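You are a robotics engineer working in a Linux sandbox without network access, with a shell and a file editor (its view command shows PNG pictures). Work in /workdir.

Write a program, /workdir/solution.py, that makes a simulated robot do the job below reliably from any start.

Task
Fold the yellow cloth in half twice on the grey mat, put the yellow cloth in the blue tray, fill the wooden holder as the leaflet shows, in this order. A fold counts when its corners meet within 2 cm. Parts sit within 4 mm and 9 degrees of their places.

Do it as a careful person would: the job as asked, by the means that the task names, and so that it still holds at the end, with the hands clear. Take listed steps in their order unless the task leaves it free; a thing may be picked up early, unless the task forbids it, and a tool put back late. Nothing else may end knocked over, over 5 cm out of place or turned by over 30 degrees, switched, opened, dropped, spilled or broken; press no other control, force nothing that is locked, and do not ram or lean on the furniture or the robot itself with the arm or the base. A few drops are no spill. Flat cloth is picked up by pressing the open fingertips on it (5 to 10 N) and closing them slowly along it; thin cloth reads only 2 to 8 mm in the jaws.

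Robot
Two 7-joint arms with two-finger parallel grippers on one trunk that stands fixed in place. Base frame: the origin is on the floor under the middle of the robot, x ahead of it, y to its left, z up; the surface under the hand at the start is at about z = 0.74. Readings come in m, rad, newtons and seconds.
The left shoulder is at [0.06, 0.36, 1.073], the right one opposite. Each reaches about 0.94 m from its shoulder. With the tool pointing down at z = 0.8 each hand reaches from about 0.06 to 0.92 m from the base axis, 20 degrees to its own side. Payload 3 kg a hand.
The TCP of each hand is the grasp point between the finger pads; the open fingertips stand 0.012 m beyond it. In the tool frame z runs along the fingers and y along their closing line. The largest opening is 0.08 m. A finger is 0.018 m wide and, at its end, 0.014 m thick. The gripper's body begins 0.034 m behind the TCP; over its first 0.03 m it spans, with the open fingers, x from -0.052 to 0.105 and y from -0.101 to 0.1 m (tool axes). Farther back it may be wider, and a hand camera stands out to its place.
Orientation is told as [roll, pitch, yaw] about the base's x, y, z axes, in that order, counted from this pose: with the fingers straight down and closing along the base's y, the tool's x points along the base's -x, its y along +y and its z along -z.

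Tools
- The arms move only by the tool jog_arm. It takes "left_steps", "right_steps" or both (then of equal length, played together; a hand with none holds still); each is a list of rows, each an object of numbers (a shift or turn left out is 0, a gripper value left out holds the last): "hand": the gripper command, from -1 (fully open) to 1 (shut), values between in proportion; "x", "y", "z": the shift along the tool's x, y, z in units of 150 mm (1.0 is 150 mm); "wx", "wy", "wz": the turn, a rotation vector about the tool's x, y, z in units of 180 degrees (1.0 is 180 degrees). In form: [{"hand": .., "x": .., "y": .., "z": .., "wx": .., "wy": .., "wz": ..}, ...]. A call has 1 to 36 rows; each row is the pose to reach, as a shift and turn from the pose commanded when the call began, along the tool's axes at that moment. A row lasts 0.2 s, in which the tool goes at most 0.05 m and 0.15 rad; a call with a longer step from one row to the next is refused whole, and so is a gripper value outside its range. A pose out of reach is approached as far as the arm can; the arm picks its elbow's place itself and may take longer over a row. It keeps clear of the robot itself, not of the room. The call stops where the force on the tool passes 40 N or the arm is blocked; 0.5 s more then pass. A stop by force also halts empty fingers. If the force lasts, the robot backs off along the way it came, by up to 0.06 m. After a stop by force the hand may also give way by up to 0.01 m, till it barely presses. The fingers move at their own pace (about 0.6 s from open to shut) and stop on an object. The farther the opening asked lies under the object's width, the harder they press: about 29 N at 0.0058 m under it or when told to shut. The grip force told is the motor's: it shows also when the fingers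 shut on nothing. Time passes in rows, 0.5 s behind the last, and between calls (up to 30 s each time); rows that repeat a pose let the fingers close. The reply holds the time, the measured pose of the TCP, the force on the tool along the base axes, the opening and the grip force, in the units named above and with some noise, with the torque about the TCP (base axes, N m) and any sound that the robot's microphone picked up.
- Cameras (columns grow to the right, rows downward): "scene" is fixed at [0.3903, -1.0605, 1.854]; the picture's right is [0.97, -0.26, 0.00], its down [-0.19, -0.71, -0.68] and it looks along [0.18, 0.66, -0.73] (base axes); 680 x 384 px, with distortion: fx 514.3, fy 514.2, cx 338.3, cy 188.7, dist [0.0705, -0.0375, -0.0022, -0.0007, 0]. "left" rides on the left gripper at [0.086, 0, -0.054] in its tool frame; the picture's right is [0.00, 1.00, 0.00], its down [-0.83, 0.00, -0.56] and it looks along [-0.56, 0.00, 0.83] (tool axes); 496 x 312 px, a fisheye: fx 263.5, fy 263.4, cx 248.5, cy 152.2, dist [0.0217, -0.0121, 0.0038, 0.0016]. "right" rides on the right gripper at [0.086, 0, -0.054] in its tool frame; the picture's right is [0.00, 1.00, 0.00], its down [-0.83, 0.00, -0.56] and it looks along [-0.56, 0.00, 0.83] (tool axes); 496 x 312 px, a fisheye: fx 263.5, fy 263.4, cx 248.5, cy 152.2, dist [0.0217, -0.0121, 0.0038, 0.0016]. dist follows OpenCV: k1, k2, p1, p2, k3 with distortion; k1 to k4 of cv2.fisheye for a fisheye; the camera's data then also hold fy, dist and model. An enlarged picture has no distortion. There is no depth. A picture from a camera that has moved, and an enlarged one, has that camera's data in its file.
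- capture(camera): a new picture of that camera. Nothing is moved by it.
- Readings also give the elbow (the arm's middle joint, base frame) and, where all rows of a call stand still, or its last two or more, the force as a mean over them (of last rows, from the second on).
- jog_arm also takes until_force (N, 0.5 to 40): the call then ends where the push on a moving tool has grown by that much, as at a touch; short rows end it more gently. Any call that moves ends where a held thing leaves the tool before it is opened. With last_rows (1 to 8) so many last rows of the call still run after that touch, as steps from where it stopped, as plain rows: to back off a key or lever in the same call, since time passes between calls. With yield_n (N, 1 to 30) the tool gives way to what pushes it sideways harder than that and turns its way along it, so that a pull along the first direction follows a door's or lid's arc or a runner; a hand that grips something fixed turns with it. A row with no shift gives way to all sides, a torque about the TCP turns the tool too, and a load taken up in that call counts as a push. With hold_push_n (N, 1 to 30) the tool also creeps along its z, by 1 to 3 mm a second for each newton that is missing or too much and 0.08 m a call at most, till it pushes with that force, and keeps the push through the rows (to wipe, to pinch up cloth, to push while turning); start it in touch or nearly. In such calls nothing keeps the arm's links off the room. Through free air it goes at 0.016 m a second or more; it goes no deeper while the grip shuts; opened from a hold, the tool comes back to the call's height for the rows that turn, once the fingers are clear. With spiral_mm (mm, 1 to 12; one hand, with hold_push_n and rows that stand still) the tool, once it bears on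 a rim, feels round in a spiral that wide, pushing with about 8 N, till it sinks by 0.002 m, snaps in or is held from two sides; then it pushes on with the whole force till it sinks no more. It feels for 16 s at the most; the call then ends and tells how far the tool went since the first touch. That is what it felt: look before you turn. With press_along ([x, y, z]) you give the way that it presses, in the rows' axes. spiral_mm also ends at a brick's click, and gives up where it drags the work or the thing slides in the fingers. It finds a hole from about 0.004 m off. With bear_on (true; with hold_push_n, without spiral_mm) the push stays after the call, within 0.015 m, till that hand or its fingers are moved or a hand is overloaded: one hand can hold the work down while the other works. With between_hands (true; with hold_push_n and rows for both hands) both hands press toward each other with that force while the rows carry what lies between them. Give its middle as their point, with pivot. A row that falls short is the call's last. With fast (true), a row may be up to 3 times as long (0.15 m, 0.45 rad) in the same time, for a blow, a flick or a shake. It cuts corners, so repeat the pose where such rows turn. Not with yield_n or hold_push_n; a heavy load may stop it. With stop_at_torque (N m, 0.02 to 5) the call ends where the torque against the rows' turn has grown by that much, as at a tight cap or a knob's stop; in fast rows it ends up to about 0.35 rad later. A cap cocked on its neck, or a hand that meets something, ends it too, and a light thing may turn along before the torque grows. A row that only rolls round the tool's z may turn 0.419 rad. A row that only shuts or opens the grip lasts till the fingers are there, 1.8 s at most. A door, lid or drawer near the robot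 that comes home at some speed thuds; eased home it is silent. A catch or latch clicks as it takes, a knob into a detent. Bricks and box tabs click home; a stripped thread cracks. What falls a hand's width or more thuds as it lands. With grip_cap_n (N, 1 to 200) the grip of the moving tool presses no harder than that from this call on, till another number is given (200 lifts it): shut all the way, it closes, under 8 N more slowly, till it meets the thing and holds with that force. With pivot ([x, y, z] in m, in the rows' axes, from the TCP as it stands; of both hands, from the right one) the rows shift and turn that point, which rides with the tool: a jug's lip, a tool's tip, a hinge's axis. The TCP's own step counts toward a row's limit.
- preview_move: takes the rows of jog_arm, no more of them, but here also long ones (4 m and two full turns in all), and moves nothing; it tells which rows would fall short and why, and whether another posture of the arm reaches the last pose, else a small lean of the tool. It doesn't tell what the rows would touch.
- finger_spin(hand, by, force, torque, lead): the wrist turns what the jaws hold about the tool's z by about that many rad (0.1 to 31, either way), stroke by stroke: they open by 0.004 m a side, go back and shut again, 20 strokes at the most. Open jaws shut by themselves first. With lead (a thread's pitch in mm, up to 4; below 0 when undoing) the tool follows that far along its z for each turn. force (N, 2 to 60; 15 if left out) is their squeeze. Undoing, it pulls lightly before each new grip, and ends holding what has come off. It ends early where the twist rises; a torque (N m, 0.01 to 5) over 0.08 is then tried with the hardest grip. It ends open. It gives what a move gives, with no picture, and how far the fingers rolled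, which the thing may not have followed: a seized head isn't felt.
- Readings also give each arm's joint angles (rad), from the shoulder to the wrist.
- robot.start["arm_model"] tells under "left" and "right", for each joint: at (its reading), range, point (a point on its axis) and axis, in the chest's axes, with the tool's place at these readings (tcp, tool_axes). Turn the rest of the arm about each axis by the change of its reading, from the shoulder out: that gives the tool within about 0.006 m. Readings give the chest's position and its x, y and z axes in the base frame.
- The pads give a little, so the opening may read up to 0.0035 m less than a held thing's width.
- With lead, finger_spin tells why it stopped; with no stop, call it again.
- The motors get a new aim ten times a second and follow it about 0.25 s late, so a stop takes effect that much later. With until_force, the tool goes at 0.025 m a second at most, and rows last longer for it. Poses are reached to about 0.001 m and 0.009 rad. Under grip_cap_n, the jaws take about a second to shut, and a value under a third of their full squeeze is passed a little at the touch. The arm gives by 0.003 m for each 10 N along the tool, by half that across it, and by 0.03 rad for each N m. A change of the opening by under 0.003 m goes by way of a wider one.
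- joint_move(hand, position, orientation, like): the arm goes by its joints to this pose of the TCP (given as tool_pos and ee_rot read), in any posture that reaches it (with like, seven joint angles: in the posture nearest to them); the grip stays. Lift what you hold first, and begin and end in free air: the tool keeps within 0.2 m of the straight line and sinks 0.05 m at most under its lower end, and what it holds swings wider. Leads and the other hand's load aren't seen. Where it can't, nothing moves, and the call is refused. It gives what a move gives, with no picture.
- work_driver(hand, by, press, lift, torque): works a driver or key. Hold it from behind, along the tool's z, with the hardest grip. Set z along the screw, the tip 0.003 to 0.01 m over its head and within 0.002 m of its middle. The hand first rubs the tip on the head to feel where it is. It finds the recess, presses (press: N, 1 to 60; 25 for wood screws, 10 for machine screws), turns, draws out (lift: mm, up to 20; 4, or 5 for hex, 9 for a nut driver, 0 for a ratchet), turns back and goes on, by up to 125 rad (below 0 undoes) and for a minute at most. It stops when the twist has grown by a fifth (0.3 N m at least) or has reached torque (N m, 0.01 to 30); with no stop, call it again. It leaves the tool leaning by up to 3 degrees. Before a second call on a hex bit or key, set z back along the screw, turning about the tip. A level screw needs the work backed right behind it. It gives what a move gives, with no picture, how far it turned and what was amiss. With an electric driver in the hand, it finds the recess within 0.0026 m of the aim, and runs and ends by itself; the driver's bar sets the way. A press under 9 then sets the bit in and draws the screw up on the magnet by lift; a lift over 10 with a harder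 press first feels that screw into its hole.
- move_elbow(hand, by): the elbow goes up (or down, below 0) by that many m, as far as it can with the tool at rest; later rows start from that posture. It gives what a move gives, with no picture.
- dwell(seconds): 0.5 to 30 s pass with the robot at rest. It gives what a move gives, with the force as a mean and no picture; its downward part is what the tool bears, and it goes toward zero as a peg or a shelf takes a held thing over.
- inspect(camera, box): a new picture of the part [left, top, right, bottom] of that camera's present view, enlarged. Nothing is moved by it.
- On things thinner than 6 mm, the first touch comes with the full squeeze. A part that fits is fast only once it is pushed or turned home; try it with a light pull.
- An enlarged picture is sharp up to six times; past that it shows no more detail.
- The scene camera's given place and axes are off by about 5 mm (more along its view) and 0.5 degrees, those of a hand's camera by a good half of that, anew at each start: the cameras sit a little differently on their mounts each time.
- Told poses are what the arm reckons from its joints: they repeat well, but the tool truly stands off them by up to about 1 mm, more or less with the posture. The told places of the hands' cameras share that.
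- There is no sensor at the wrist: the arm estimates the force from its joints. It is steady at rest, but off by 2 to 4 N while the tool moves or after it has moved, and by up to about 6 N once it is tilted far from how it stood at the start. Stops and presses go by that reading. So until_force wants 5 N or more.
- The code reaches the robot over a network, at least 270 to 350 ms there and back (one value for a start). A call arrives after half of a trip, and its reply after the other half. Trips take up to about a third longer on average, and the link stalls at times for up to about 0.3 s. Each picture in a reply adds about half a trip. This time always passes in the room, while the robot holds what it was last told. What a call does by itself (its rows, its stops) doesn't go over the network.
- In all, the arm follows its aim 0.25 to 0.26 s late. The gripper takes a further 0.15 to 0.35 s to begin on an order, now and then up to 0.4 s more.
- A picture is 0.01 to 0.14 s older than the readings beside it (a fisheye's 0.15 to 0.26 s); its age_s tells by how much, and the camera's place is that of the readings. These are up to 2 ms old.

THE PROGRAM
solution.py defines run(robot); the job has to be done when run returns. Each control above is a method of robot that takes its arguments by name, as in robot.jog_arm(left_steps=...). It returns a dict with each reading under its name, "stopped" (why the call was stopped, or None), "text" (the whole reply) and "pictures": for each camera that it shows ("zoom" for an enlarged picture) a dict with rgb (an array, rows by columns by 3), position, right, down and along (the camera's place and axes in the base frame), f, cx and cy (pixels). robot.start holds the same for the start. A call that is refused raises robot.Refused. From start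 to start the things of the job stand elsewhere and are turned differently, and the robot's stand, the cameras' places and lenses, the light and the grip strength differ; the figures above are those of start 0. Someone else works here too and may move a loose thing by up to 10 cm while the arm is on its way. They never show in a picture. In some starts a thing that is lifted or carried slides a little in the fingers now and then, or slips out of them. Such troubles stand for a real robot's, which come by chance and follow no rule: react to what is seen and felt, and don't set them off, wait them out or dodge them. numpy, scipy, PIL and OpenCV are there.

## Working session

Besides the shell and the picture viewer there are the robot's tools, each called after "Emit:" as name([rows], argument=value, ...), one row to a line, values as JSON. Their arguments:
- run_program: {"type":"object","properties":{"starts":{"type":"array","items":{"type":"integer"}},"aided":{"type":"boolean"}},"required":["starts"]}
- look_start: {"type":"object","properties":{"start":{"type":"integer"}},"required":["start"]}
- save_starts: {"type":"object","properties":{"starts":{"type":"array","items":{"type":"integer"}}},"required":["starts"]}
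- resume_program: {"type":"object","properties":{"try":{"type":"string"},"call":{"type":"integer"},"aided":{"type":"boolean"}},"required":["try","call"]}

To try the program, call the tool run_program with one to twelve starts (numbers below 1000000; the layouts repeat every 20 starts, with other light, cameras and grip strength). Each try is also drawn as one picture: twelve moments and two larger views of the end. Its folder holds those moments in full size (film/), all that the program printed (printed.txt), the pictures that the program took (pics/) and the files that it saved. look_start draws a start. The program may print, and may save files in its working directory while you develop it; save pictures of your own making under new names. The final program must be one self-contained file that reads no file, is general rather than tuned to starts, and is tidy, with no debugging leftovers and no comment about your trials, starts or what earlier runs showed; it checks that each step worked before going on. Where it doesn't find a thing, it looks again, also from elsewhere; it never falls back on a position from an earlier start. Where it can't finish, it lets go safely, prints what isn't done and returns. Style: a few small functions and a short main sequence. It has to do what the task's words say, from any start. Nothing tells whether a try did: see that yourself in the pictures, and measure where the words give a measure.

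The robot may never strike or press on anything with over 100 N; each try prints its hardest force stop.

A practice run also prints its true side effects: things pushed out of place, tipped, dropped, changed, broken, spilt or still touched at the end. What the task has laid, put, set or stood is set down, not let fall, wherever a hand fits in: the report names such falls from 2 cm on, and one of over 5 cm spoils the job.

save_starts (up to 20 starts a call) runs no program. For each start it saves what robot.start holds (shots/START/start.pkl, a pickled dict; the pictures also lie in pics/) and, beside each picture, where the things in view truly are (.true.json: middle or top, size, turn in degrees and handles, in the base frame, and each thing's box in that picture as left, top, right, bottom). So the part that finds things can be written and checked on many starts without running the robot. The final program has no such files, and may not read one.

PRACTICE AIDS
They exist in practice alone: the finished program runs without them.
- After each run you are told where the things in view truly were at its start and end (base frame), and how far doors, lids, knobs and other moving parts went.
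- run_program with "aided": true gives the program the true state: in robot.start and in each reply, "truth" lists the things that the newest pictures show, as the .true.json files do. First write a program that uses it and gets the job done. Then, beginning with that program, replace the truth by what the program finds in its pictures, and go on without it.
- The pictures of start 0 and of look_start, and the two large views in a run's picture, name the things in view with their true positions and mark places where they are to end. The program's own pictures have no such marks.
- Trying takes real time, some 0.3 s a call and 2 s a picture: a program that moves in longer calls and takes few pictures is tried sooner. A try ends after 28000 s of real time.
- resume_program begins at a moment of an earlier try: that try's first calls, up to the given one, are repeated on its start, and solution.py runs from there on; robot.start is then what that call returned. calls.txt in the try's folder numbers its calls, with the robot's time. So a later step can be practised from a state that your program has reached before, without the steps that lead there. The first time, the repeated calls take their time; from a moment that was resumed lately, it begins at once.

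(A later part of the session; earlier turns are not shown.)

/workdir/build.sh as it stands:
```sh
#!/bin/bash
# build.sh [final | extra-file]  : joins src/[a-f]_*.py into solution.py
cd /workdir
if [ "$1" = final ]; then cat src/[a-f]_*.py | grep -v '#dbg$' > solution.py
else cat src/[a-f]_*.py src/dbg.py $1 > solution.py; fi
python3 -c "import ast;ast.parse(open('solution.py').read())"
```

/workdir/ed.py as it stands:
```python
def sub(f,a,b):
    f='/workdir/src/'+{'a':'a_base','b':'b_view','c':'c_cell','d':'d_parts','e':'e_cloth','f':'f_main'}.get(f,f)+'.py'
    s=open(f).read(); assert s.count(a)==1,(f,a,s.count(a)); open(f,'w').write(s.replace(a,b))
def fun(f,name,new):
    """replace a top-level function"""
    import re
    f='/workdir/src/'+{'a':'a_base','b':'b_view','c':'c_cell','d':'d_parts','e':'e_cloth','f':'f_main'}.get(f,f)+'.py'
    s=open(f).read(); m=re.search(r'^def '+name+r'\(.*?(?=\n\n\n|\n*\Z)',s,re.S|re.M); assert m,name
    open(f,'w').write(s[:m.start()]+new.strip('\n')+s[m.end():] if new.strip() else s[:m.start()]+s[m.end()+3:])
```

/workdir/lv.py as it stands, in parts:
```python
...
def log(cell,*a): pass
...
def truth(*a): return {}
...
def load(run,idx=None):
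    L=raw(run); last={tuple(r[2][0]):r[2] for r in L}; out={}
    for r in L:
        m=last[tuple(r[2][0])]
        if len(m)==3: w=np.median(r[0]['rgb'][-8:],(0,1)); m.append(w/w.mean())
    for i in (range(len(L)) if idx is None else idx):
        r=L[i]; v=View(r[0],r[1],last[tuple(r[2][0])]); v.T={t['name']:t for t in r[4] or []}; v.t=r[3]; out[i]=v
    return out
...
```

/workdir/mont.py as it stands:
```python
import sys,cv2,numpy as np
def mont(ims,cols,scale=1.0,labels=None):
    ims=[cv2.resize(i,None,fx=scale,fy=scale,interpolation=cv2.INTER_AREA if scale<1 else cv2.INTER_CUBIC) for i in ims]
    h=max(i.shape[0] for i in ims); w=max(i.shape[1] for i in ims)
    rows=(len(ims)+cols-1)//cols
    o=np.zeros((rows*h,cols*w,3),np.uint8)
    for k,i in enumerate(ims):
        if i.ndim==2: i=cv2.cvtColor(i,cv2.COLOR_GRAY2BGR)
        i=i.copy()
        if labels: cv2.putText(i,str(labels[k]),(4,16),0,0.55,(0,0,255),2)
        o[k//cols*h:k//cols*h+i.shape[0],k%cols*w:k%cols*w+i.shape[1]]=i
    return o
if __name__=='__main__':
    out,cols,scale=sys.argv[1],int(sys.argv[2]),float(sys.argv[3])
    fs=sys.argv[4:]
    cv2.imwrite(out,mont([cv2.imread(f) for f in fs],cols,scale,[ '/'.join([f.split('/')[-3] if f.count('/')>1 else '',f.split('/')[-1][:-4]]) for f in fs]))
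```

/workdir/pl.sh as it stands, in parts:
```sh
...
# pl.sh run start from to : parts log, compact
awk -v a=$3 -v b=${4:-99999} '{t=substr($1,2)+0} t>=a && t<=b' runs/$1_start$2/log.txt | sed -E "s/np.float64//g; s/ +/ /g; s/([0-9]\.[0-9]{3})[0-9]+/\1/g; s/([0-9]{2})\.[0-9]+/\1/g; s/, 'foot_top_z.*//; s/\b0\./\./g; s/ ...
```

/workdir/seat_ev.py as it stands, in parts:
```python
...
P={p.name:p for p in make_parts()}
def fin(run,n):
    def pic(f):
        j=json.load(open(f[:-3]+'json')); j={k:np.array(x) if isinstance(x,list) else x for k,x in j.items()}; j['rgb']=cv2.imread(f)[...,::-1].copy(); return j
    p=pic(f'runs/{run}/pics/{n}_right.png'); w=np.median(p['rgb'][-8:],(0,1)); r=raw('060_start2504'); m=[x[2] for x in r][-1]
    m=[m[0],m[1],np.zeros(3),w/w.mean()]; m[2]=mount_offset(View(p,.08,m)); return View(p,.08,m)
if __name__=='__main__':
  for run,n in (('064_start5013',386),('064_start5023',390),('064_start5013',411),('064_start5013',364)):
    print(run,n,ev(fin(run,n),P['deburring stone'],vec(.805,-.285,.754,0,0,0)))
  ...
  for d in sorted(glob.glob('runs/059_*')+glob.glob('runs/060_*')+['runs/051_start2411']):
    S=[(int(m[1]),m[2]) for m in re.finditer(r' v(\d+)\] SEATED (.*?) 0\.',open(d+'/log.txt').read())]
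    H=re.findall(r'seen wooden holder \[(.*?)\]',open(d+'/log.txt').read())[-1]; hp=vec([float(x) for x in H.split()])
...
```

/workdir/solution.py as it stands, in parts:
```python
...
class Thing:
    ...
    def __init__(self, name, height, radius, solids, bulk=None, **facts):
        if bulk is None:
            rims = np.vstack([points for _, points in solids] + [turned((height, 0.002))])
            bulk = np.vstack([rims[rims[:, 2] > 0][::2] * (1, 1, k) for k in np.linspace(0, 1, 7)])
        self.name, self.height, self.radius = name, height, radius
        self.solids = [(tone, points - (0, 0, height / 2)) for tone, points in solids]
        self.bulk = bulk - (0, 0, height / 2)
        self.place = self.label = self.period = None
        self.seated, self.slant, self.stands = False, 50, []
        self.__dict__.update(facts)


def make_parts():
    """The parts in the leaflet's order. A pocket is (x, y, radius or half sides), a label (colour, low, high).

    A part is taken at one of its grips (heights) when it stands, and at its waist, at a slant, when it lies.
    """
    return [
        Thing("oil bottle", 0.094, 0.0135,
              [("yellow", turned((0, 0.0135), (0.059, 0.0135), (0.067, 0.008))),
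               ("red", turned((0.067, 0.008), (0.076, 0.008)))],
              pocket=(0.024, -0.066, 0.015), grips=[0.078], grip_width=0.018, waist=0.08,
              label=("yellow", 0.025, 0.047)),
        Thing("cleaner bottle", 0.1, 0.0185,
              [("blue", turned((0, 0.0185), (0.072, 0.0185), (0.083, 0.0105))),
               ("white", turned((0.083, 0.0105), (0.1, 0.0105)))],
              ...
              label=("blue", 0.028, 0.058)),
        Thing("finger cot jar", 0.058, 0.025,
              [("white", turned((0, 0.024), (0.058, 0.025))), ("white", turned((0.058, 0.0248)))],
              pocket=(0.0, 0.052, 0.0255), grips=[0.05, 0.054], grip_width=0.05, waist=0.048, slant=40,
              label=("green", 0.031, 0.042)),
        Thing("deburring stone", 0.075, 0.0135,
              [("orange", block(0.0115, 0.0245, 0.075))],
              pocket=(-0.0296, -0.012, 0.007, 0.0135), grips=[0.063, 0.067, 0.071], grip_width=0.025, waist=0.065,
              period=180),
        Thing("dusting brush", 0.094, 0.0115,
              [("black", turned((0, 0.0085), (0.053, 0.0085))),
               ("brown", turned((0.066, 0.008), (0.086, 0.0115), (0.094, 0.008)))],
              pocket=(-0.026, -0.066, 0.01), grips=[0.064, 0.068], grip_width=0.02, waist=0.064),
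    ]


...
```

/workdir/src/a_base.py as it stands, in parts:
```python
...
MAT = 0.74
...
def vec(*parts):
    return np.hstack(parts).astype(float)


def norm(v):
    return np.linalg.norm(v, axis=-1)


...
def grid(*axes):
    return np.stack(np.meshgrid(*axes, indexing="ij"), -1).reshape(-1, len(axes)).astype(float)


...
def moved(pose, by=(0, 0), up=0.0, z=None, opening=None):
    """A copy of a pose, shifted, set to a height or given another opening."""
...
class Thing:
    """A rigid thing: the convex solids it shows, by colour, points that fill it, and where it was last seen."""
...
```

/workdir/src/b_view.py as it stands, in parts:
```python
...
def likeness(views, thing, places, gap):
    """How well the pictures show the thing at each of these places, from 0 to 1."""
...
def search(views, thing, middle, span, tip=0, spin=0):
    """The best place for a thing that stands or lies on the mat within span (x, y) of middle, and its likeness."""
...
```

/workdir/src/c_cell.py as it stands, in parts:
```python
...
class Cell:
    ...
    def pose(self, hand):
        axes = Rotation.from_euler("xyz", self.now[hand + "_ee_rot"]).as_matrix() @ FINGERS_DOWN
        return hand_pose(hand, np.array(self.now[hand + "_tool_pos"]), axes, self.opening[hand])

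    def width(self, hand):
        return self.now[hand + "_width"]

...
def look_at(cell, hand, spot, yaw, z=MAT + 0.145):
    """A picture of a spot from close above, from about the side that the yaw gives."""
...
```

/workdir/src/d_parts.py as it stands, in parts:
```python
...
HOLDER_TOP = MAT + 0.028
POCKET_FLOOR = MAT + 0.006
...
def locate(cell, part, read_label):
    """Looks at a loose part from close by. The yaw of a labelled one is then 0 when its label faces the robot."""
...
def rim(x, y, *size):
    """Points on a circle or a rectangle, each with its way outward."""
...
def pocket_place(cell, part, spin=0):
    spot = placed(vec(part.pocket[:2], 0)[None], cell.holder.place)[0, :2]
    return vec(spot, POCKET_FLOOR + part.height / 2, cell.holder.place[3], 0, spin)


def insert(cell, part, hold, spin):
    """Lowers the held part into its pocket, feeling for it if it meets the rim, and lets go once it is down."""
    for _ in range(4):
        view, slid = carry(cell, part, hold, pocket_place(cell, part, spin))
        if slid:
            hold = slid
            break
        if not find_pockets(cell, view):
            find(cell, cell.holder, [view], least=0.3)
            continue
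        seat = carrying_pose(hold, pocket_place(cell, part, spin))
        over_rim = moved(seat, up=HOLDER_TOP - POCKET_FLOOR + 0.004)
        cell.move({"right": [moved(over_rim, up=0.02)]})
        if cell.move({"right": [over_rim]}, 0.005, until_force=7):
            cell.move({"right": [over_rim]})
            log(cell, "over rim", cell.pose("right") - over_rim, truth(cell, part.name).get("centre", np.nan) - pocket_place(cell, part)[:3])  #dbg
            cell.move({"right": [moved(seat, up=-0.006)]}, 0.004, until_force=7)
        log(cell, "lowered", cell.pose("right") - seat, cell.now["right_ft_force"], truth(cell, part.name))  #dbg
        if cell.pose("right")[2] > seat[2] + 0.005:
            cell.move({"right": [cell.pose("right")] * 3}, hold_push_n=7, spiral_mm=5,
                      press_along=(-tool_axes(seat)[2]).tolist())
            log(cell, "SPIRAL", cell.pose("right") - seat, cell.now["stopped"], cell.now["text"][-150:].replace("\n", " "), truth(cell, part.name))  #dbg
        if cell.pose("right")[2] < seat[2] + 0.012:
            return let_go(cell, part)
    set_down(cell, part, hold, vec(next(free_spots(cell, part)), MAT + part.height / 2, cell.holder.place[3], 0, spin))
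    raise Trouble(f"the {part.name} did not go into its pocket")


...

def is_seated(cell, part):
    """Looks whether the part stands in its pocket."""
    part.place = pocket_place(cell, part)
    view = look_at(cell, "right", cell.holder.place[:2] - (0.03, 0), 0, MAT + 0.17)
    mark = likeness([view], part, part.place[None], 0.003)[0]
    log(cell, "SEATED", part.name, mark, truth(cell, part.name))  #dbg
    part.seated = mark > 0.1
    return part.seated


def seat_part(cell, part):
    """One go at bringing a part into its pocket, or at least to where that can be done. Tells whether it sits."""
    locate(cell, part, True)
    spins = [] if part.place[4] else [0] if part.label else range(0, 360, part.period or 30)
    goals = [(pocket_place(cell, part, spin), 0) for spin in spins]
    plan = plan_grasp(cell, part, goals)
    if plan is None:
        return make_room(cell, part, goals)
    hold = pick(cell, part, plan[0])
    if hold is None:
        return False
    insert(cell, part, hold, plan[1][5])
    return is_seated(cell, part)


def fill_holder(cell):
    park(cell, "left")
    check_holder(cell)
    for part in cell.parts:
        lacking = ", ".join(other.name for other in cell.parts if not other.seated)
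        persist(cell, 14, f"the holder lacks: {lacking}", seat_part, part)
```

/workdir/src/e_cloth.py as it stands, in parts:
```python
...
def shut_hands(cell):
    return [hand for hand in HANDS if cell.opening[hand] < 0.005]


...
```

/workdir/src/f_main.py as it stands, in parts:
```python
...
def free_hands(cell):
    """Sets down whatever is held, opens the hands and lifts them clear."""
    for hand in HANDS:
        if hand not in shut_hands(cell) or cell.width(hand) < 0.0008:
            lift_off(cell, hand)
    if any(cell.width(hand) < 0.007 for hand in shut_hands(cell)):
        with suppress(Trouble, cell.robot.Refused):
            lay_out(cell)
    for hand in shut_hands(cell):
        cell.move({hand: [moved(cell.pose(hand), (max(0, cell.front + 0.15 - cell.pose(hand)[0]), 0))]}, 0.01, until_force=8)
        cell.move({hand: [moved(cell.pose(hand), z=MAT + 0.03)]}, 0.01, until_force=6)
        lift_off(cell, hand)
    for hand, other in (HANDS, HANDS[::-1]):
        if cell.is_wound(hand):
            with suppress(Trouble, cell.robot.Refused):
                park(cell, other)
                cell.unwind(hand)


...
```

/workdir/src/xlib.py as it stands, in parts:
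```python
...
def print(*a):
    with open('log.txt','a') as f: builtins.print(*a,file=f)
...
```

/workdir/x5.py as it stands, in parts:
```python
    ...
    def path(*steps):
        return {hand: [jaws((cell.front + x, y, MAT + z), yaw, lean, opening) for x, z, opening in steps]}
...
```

```bash
cd /workdir && for d in runs/042_* runs/051_* runs/059_* runs/060_*; do grep -B3 -A1 "TROUBLE.*slipped" $d/log.txt | sed -E 's/\(\[.*//; s/np.float64//g' | cut -c1-150 | sed "s/^/${d: -4} /"; done | grep -v "^.... --" | grep -v "plan\|seen wooden" | cut -c1-130 | head -120; python3 - <<'E'
import glob
for d in sorted(glob.glob('runs/064_*')+glob.glob('runs/053_*')):
    L=[l.split() for l in open(d+'/calls.txt')]; T=[float(l[1]) for l in L]
    print(d[-4:],[(i+1,round(T[i-1]-T[i-2],1),round(T[i]-T[i-1],1)) for i in range(200,len(T)) if T[i]-T[i-1]>14])
E
```

```text
2204 [385 v53] seen oil bottle [ 0.6837 -0.3964  0.787   0.      0.      0.    ] 0.66 err [0.7 0.6]
2204 [395 v53] gripped 0.015 [-0.0001  0.0005  0.0004  0.0572  0.3174 -0.356  -0.036 ] {'centre': [0.683, -0.397, 0.787], 'yaw': 4
2204 [397 v53] STOP stopped in row 7 (right hand): the held thing left the tool; the commanded pose is now the measured one
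2204 [397 v53] TROUBLE the oil bottle slipped
2204 [405 v54] seen oil bottle [ 0.6898 -0.398   0.787   0.      0.      0.    ] 0.71 err [ 0.8 -0. ]
2213 [1062 v121] seen finger cot jar [ 0.5996 -0.2914  0.769   0.      0.      0.    ] 0.49 err [-1.4  2.6]
2213 [1071 v121] gripped 0.0482 [ 0.0001  0.0004  0.0003 -0.2841 -0.0432 -0.0038 -0.068 ] {'centre': [0.601, -0.292, 0.77], 'yaw':
2213 [1074 v121] STOP stopped in row 10 (right hand): the held thing left the tool; the commanded pose is now the measured one
2213 [1074 v121] TROUBLE the finger cot jar slipped
2213 [1082 v122] seen finger cot jar [ 0.599  -0.2924  0.769   0.      0.      0.    ] 0.68 err [-1.  -0.4]
2216 [478 v64] seen finger cot jar [ 0.6513 -0.4747  0.769   0.      0.      0.    ] 0.55 err [-1.7  0.3]
2216 [487 v64] gripped 0.0481 [ 0.0004 -0.0003  0.0003  0.0654 -0.0181 -0.0786 -0.068 ] {'centre': [0.653, -0.476, 0.769], 'yaw': 
2216 [490 v64] STOP stopped in row 8 (right hand): the held thing left the tool; the commanded pose is now the measured one
2216 [490 v64] TROUBLE the finger cot jar slipped
2216 [501 v65] seen finger cot jar [ 0.6503 -0.4669  0.769   0.      0.      0.    ] 0.6 err [0.3 0.1]
2216 [510 v66] seen finger cot jar [ 0.648 -0.467  0.769  0.     0.     0.   ] 0.54 err [-2. -0.]
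2216 [519 v66] gripped 0.0481 [ 0.0002  0.      0.0001 -0.4226 -0.0721  0.1217 -0.068 ] {'centre': [0.649, -0.468, 0.769], 'yaw': 
2216 [522 v66] STOP stopped in row 10 (right hand): the held thing left the tool; the commanded pose is now the measured one
2216 [522 v66] TROUBLE the finger cot jar slipped
2216 [532 v67] seen finger cot jar [ 0.6421 -0.4799  0.769   0.      0.      0.    ] 0.6 err [1.1 1.1]
2402 [432 v64] seen oil bottle [ 0.8107 -0.3736  0.787   0.      0.      0.    ] 0.61 err [0.7 0.4]
2402 [440 v64] gripped 0.0152 [-0.0001 -0.     -0.      0.5232  0.0519  0.2343 -0.036 ] {'centre': [0.81, -0.374, 0.787], 'yaw': -
2402 [443 v64] STOP stopped in row 8 (right hand): the held thing left the tool; the commanded pose is now the {} [
2402 [443 v64] TROUBLE the oil bottle slipped
2402 [449 v65] seen oil bottle [ 0.8111 -0.3809  0.787   0.      0.      0.    ] 0.66 err [ 1.1 -0.9]
2402 [535 v77] seen finger cot jar [ 0.6789 -0.4131  0.769   0.      0.      0.    ] 0.5 err [0.9 0.9]
2402 [544 v77] gripped 0.0476 [-0.0002  0.0001  0.0002  0.3     0.5386  0.0267 -0.068 ] {'centre': [0.678, -0.414, 0.769], 'yaw': 
2402 [548 v77] STOP stopped in row 17 (right hand): the held thing left the tool; the commanded pose is now th {} [
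2402 [548 v77] TROUBLE the finger cot jar slipped
2402 [556 v78] seen finger cot jar [ 0.709  -0.3503  0.769   0.      0.      0.    ] 0.61 err [ 0.  -0.3]
2402 [644 v89] seen dusting brush [ 0.655  -0.2359  0.787   0.      0.      0.    ] 0.65 err [2.  1.1]
2402 [653 v89] gripped 0.0168 [-0.0007  0.0003  0.0006 -0.4359  0.1256 -0.1629 -0.038 ] {'centre': [0.653, -0.237, 0.788], 'yaw': 
2402 [656 v89] STOP stopped in row 10 (right hand): the held thing left the tool; the commanded pose is now th {} [
2402 [656 v89] TROUBLE the dusting brush slipped
2402 [662 v90] seen dusting brush [ 0.8174 -0.3026  0.787   0.      0.      0.    ] 0.09 err [160.4  -3.6]
2416 [29 v7] seen cleaner bottle [ 0.5519 -0.1919  0.79    0.      0.      0.    ] 0.64 err [-0.1  0.1]
2416 [38 v7] gripped 0.0213 [ 0.0007  0.0003  0.0002 -0.0113 -0.0992  0.0573 -0.041 ] {'centre': [0.552, -0.192, 0.79], 'yaw': -17
2416 [42 v7] STOP stopped in row 14 (right hand): the held thing left the tool; the commanded pose is now th {} [
2416 [42 v7] TROUBLE the cleaner bottle slipped
2416 [55 v7] edge felt 0.4300000000000001 0.00024526340015529335
2416 [149 v15] seen deburring stone [ 0.5104 -0.2554  0.7775 42.4404  0.      0.    ] 0.83 err [ 0.4 -0.4]
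2416 [158 v15] gripped 0.0248 [ 0.0005 -0.0005 -0.0001 -0.1922 -0.2363  0.2974 -0.043 ] {'centre': [0.51, -0.256, 0.778], 'yaw': -
2416 [160 v15] STOP stopped in row 7 (right hand): the held thing left the tool; the commanded pose is now the {} [
2416 [160 v15] TROUBLE the deburring stone slipped
2416 [168 v16] LOOK [0.304 0.299] 0.0851 | 469,161,1 493,-125,11 774,-117,18 754,177,17 top 18 open 0.98 d 281 286 413
2416 [204 v19] seen deburring stone [ 0.5151 -0.2551  0.7775 44.9134  0.      0.    ] 0.83 err [ 0.1 -0.1]
2416 [213 v19] gripped 0.0248 [ 0.0001 -0.      0.      0.1543 -0.1193  0.1544 -0.043 ] {'centre': [0.515, -0.255, 0.778], 'yaw': 
2416 [216 v19] STOP stopped in row 12 (right hand): the held thing left the tool; the commanded pose is now th {} [
2416 [216 v19] TROUBLE the deburring stone slipped
2416 [224 v20] seen deburring stone [  0.5     -0.2124   0.7522 281.9022  90.      90.    ] 0.63 err [-0.  -0.4]
2498 [29 v7] seen cleaner bottle [ 0.5768 -0.0782  0.79    0.      0.      0.    ] 0.63 err [ 1.8 -0.2]
2498 [38 v7] gripped 0.0213 [ 0.0002  0.     -0.     -0.0229 -0.1216 -0.0405 -0.041 ] {'centre': [0.575, -0.079, 0.79], 'yaw': -18
2498 [40 v7] STOP stopped in row 7 (right hand): the held thing left the tool; the commanded pose is now the {} [
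2498 [40 v7] TROUBLE the cleaner bottle slipped
2498 [47 v8] seen cleaner bottle [ 0.5794 -0.0794  0.79    0.      0.      0.    ] 0.56 err [ 1.4 -0.4]
2502 [584 v88] seen deburring stone [ 0.7693 -0.4566  0.7775 31.2285  0.      0.    ] 0.83 err [0.3 0.4]
2502 [592 v88] gripped 0.0246 [-0.0001  0.0004  0.001  -0.0023 -0.0703 -0.0432 -0.043 ] {'centre': [0.769, -0.457, 0.777], 'yaw': 
2502 [594 v88] STOP stopped in row 7 (right hand): the held thing left the tool; the commanded pose is now the {} [
2502 [594 v88] TROUBLE the deburring stone slipped
2502 [600 v89] seen deburring stone [ 0.7705 -0.4624  0.7775 27.0972  0.      0.    ] 0.83 err [ 1.5 -1.4]
2503 [65 v10] seen oil bottle [ 0.7068 -0.1718  0.787   0.      0.      0.    ] 0.62 err [-2.2  1.2]
2503 [74 v10] gripped 0.015 [ 0.0005  0.0003  0.0004 -0.08   -0.0422 -0.1565 -0.036 ] {'centre': [0.709, -0.173, 0.787], 'yaw': 44
2503 [78 v10] STOP stopped in row 19 (right hand): the held thing left the tool; the commanded pose is now th {} [
2503 [78 v10] TROUBLE the oil bottle slipped
2503 [89 v11] seen cleaner bottle [ 0.6342 -0.4356  0.79    0.      0.      0.    ] 0.25 err [ 0.2 -0.6]
2511 [565 v79] over rim [ 0.0002  0.0004 -0.0001 -0.0353  0.0573  0.0007  0.    ] [-0.0005  0.0003 -0.0005]
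2511 [567 v79] lowered [ 0.0009  0.0002  0.0156 -0.0353  0.0573  0.0007  0.    ] [-0.4, 0.0, 0.4] {'centre': [0.726, -0.297, 0.783
2511 [584 v79] SPIRAL [ 0.0056  0.0017  0.0166 -0.0354  0.1166 -0.1705  0.    ] None first touch: [0.0048, 0.0012, 0.001] chest po
2511 [586 v79] TROUBLE the deburring stone slipped
2511 [592 v80] seen deburring stone [  0.7315  -0.297    0.7775 -25.8656   0.       0.    ] 0.58 err [6.5 0. ]
5000 []
5001 []
5002 []
5003 []
5004 []
5005 []
5006 []
5007 []
5008 [(324, 1.7, 14.6)]
5009 []
5010 []
5011 [(297, 1.6, 19.4)]
5012 []
5013 [(334, 1.1, 17.6), (352, 1.9, 17.5), (359, 2.0, 15.9)]
5014 [(314, 1.7, 18.6)]
5015 []
5016 []
5017 []
5018 []
5019 []
5020 [(585, 1.6, 18.8)]
5021 []
5022 []
5023 [(337, 2.3, 17.6)]
```

```bash
cd /workdir && cat > p.py <<'E'
from ed import *
fun('d','is_seated','''def is_seated(cell, part):
    """Looks whether the part stands in its pocket, and not beside it or on its rim."""
    part.place = pocket_place(cell, part)
    view = look_at(cell, "right", cell.holder.place[:2] - (0.03, 0), 0, MAT + 0.17)
    depth, near = HOLDER_TOP - POCKET_FLOOR, np.arange(-0.032, 0.033, 0.002)
    upper_end = Thing(part.name, part.height, part.radius,
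                      [(tone, np.maximum(points + (0, 0, part.height / 2), (-1, -1, depth))) for tone, points in part.solids])
    shifts = grid(near, near, [0], [0], [0], [0])
    sunk = likeness([view], upper_end, part.place + shifts, 0.003)
    on_rim = likeness([view], part, moved(part.place, up=depth) + shifts, 0.003)
    part.seated = sunk.max() > max(0.22, 0.9 * on_rim.max()) and norm(shifts[sunk.argmax()]) < 0.012
    log(cell, "SEATED", part.name, sunk.max(), on_rim.max(), norm(shifts[sunk.argmax()]), truth(cell, part.name))  #dbg
    return part.seated
''')
sub('d','''    locate(cell, part, True)
    spins =''','''    if norm((part.place - pocket_place(cell, part))[:2]) < 0.03 and is_seated(cell, part):
        return True
    locate(cell, part, True)
    spins =''')
sub('d','''        if cell.pose("right")[2] > seat[2] + 0.005:''','''        if cell.pose("right")[2] > seat[2] + 0.005 and cell.width("right") > 0.006:''')
sub('d','''def fill_holder(cell):
''','''def fill_holder(cell):
    cell.history.clear()
''')
sub('f','''    if any(cell.width(hand) < 0.007 for hand in shut_hands(cell)):''','''    if cell.history and any(cell.width(hand) < 0.007 for hand in shut_hands(cell)):''')
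E
PYTHONPATH=. python3 p.py
cat > seat_ev2.py <<'E'
from seat_ev import *
import lv,functools,seat_ev
seat_ev.raw=functools.cache(raw)
OUT=[]
lv.log=lambda c,*a: OUT.append(a[2:5])
def chk(v,name,hp):
    class C: pass
    C.holder=C(); C.holder.place=hp; lv.look_at=lambda *a: v
    t=time.time(); r=lv.is_seated(C,P[name]); a,b,c=OUT[-1]; return [r,a,a/b,c*1e3,time.time()-t]
for run,n in (('064_start5013',386),('064_start5023',390),('064_start5013',411),('064_start5013',364)):
    print(run,n,np.round(chk(fin(run,n),'deburring stone',vec(.805,-.285,.754,0,0,0)),2))
R={};N={}; names=list(P)
for d in sorted(glob.glob('runs/059_*')+glob.glob('runs/060_*')+glob.glob('runs/051_*')):
    S=[];hp=None
    for l in open(d+'/log.txt'):
        m=re.search(r'seen wooden holder \[(.*?)\] ([\d.]+)',l)
        if m and float(m[2])>.35: hp=vec([float(x) for x in m[1].split()])
        m=re.search(r' v(\d+)\] SEATED (.*?) 0\.',l)
        if m: S.append((int(m[1]),m[2],hp))
    V=load(d[5:],[s[0] for s in S])
    for i,n,hp in S:
        r=chk(V[i],n,hp); R.setdefault(n,[]).append(r)
        if not r[0] or r[1]<.33: print(d,n,np.round(r,2))
        for k in names[names.index(n)+1:]: N.setdefault(k,[]).append(chk(V[i],k,hp))
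for n in R:
    a=np.array(R[n]); print(n,len(a),a.min(0).round(2),np.median(a,0).round(2),a.max(0).round(2),'empty', np.array(N.get(n,[[0]*5])).max(0).round(2))
HP={5012:(.755,-.335),5014:(.703,-.337),5015:(.755,-.285),5016:(.705,-.335),5017:(.705,-.335),5018:(.805,-.185),5019:(.755,-.235),5020:(.705,-.285),5021:(.755,-.285),5022:(.855,-.235)}
for s,h in HP.items():
    v=fin(f'064_start{s}',sorted(glob.glob(f'runs/064_start{s}/pics/*_right.png'))[-1].split('/')[-1][:3])
    print(s,[np.round(chk(v,n,vec(h,.754,0,0,0))[:4],2).tolist() for n in names[2:]])
E
time python3 seat_ev2.py
```

```text
064_start5013 386 [1.   0.83 1.58 2.   0.07]
064_start5023 390 [1.   0.81 1.61 2.   0.06]
064_start5013 411 [ 0.    0.66  1.22 22.09  0.06]
064_start5013 364 [ 0.    0.16  1.5  28.28  0.06]
runs/051_start2402 cleaner bottle [1.   0.32 1.72 2.   0.08]
runs/051_start2413 cleaner bottle [1.   0.31 1.65 2.   0.08]
runs/059_start2493 cleaner bottle [1.   0.3  1.45 2.   0.09]
runs/059_start2495 cleaner bottle [1.   0.33 1.74 2.83 0.08]
runs/059_start2499 cleaner bottle [1.   0.28 1.51 4.47 0.08]
oil bottle 36 [1.   0.43 1.03 0.   0.07] [1.   0.45 1.13 2.   0.08] [1.   0.49 1.25 4.47 0.1 ] empty [0 0 0 0 0]
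cleaner bottle 36 [1.   0.28 1.42 2.   0.07] [1.   0.42 1.74 2.   0.08] [1.   0.51 2.02 4.47 0.09] empty [ 0.    0.02  1.01 45.25  0.1 ]
finger cot jar 35 [1.   0.52 1.37 0.   0.06] [1.   0.59 1.47 2.   0.06] [1.   0.61 1.55 4.   0.08] empty [ 0.    0.1   1.55 42.52  0.1 ]
deburring stone 36 [1.   0.78 1.39 0.   0.05] [1.   0.81 1.46 2.   0.05] [ 1.    0.83  1.61 10.    0.07] empty [ 0.    0.22  1.85 38.83  0.07]
dusting brush 35 [1.   0.35 1.65 0.   0.07] [1.   0.43 1.79 2.   0.08] [1.   0.49 2.01 4.   0.11] empty [ 0.    0.2   1.28 20.59  0.09]
5012 [[1.0, 0.58, 1.55, 2.83], [1.0, 0.81, 1.48, 2.83], [1.0, 0.42, 1.52, 0.0]]
5014 [[1.0, 0.59, 1.5, 2.0], [1.0, 0.82, 1.43, 2.0], [1.0, 0.45, 1.9, 2.0]]
5015 [[1.0, 0.59, 1.48, 2.0], [1.0, 0.74, 1.34, 0.0], [1.0, 0.48, 1.82, 0.0]]
5016 [[1.0, 0.57, 1.47, 2.0], [1.0, 0.79, 1.41, 0.0], [1.0, 0.46, 1.86, 0.0]]
5017 [[1.0, 0.57, 1.51, 2.0], [1.0, 0.8, 1.43, 2.0], [1.0, 0.48, 1.99, 0.0]]
5018 [[1.0, 0.55, 1.52, 4.0], [1.0, 0.82, 1.47, 0.0], [1.0, 0.46, 1.96, 0.0]]
5019 [[1.0, 0.58, 1.55, 0.0], [1.0, 0.82, 1.44, 0.0], [1.0, 0.45, 1.63, 2.0]]
5020 [[1.0, 0.56, 1.53, 2.83], [1.0, 0.8, 1.44, 0.0], [1.0, 0.38, 1.73, 2.83]]
5021 [[1.0, 0.55, 1.43, 2.0], [1.0, 0.76, 1.34, 2.0], [1.0, 0.48, 1.58, 0.0]]
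5022 [[1.0, 0.55, 1.51, 2.0], [1.0, 0.82, 1.47, 0.0], [1.0, 0.47, 1.85, 2.83]]
real	0m48.298s
user	0m49.639s
sys	0m3.164s
```

```bash
cd /workdir && ls runs/064_start5020/pics | grep left.png | wc -l; python3 - <<'E'
import glob,cv2,os
from mont import mont
F=sorted(glob.glob('runs/064_start5020/pics/*_left.png'))[4:84]
cv2.imwrite('v/a.png',mont([cv2.imread(f)[:270,50:446] for f in F],10,.42,[os.path.basename(f)[:3] for f in F]))
E
```

```text
77
```

View /workdir/v/a.png

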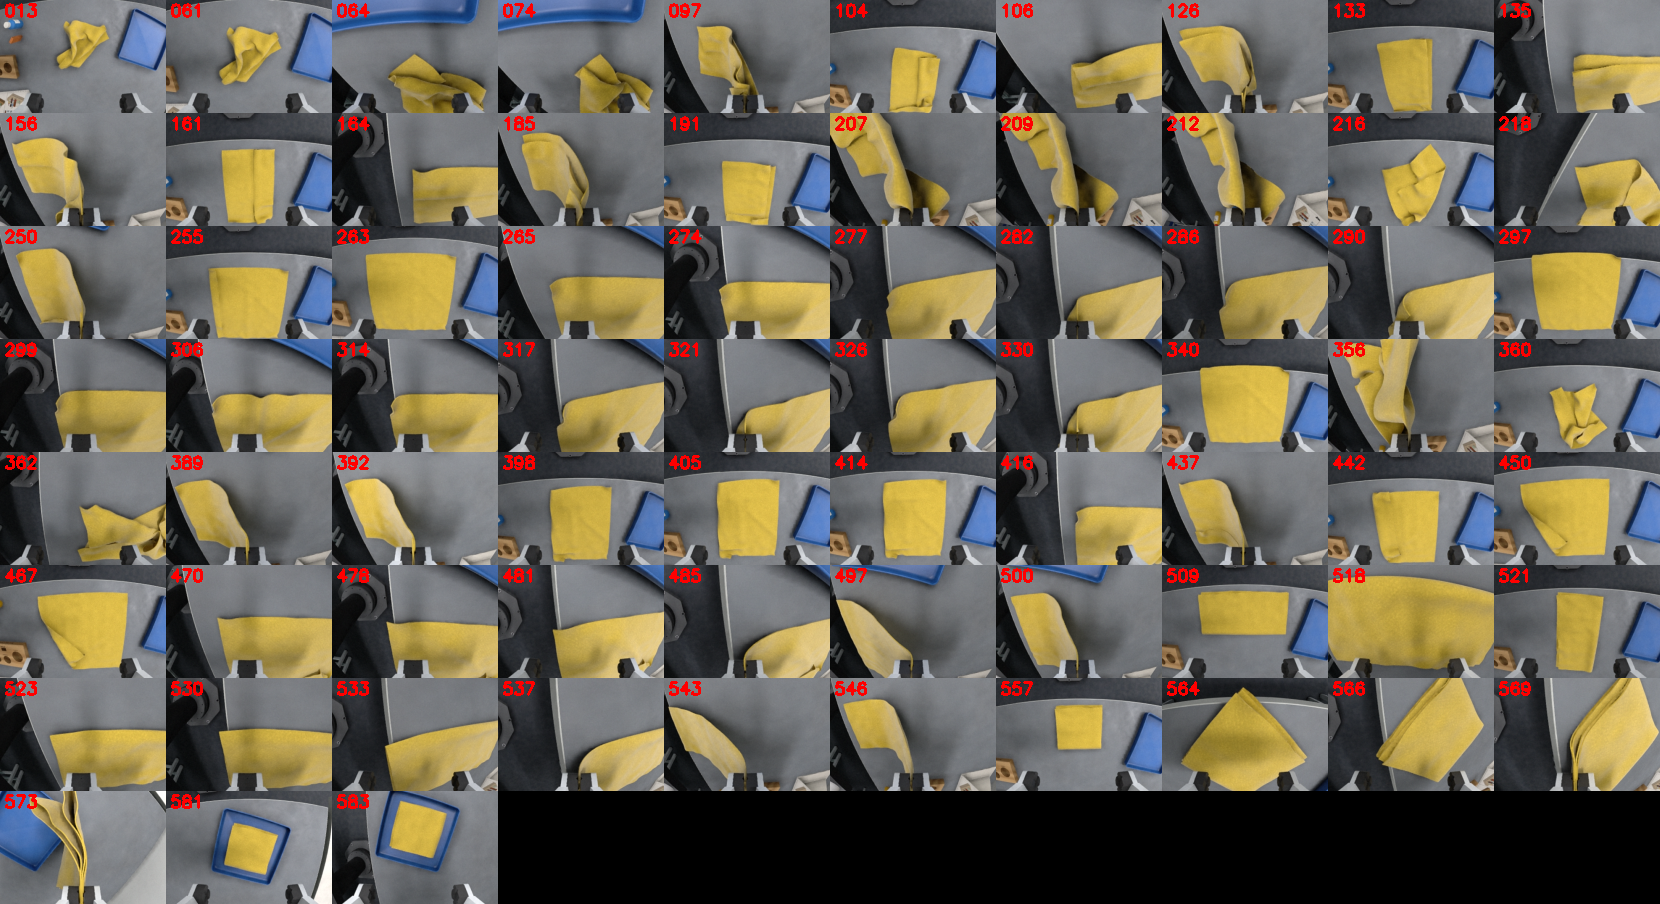

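```bash
cd /workdir && cat > p.py <<'E'
from ed import *
sub('d','sunk.max() > max(0.22, 0.9 * on_rim.max()) and norm(shifts[sunk.argmax()]) < 0.012','sunk.max() > max(part.least, 0.87 * on_rim.max()) and norm(shifts[sunk.argmax()]) < 0.014')
sub('a','self.seated, self.slant, self.stands = False, 50, []','self.seated, self.slant, self.least, self.stands = False, 50, 0.16, []')
sub('a','''              period=180),''','''              period=180, least=0.4),''')
sub('a','grip_width=0.02, waist=0.064),','grip_width=0.02, waist=0.064, least=0.26),')
sub('a','''at a slant, when it lies.
''','''at a slant, when it lies.
    Its least is the likeness that tells it from its empty pocket.
''')
E
PYTHONPATH=. python3 p.py; python3 seat_ev2.py | head -15; ./build.sh final; cp solution.py final_065.py; diff final_064.py solution.py
```

```text
064_start5013 386 [1.   0.83 1.58 2.   0.06]
064_start5023 390 [1.   0.81 1.61 2.   0.06]
064_start5013 411 [ 0.    0.66  1.22 22.09  0.06]
064_start5013 364 [ 0.    0.16  1.5  28.28  0.06]
runs/051_start2402 cleaner bottle [1.   0.32 1.72 2.   0.08]
runs/051_start2413 cleaner bottle [1.   0.31 1.65 2.   0.09]
runs/059_start2493 cleaner bottle [1.   0.3  1.45 2.   0.13]
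runs/059_start2495 cleaner bottle [1.   0.33 1.74 2.83 0.12]
runs/059_start2499 cleaner bottle [1.   0.28 1.51 4.47 0.09]
oil bottle 36 [1.   0.43 1.03 0.   0.08] [1.   0.45 1.13 2.   0.09] [1.   0.49 1.25 4.47 0.13] empty [0 0 0 0 0]
cleaner bottle 36 [1.   0.28 1.42 2.   0.08] [1.   0.42 1.74 2.   0.09] [1.   0.51 2.02 4.47 0.13] empty [ 0.    0.02  1.01 45.25  0.13]
finger cot jar 35 [1.   0.52 1.37 0.   0.06] [1.   0.59 1.47 2.   0.08] [1.   0.61 1.55 4.   0.1 ] empty [ 0.    0.1   1.55 42.52  0.11]
deburring stone 36 [1.   0.78 1.39 0.   0.06] [1.   0.81 1.46 2.   0.06] [ 1.    0.83  1.61 10.    0.09] empty [ 0.    0.22  1.85 38.83  0.09]
dusting brush 35 [1.   0.35 1.65 0.   0.07] [1.   0.43 1.79 2.   0.09] [1.   0.49 2.01 4.   0.13] empty [ 0.    0.2   1.28 20.59  0.13]
5012 [[1.0, 0.58, 1.55, 2.83], [1.0, 0.81, 1.48, 2.83], [1.0, 0.42, 1.52, 0.0]]
129c129
<         self.seated, self.slant, self.stands = False, 50, []
---
>         self.seated, self.slant, self.least, self.stands = False, 50, 0.16, []
136a137
>     Its least is the likeness that tells it from its empty pocket.
156c157
<               period=180),
---
>               period=180, least=0.4),
160c161
<               pocket=(-0.026, -0.066, 0.01), grips=[0.064, 0.068], grip_width=0.02, waist=0.064),
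---
>               pocket=(-0.026, -0.066, 0.01), grips=[0.064, 0.068], grip_width=0.02, waist=0.064, least=0.26),
820c821
<         if cell.pose("right")[2] > seat[2] + 0.005:
---
>         if cell.pose("right")[2] > seat[2] + 0.005 and cell.width("right") > 0.006:
894c895
<     """Looks whether the part stands in its pocket."""
---
>     """Looks whether the part stands in its pocket, and not beside it or on its rim."""
897,898c898,904
<     mark = likeness([view], part, part.place[None], 0.003)[0]
<     part.seated = mark > 0.1
---
>     depth, near = HOLDER_TOP - POCKET_FLOOR, np.arange(-0.032, 0.033, 0.002)
>     upper_end = Thing(part.name, part.height, part.radius,
>                       [(tone, np.maximum(points + (0, 0, part.height / 2), (-1, -1, depth))) for tone, points in part.solids])
>     shifts = grid(near, near, [0], [0], [0], [0])
>     sunk = likeness([view], upper_end, part.place + shifts, 0.003)
>     on_rim = likeness([view], part, moved(part.place, up=depth) + shifts, 0.003)
>     part.seated = sunk.max() > max(part.least, 0.87 * on_rim.max()) and norm(shifts[sunk.argmax()]) < 0.014
903a910,911
>     if norm((part.place - pocket_place(cell, part))[:2]) < 0.03 and is_seated(cell, part):
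>         return True
917a926
>     cell.history.clear()
1494c1503
<     if any(cell.width(hand) < 0.007 for hand in shut_hands(cell)):
---
>     if cell.history and any(cell.width(hand) < 0.007 for hand in shut_hands(cell)):
```

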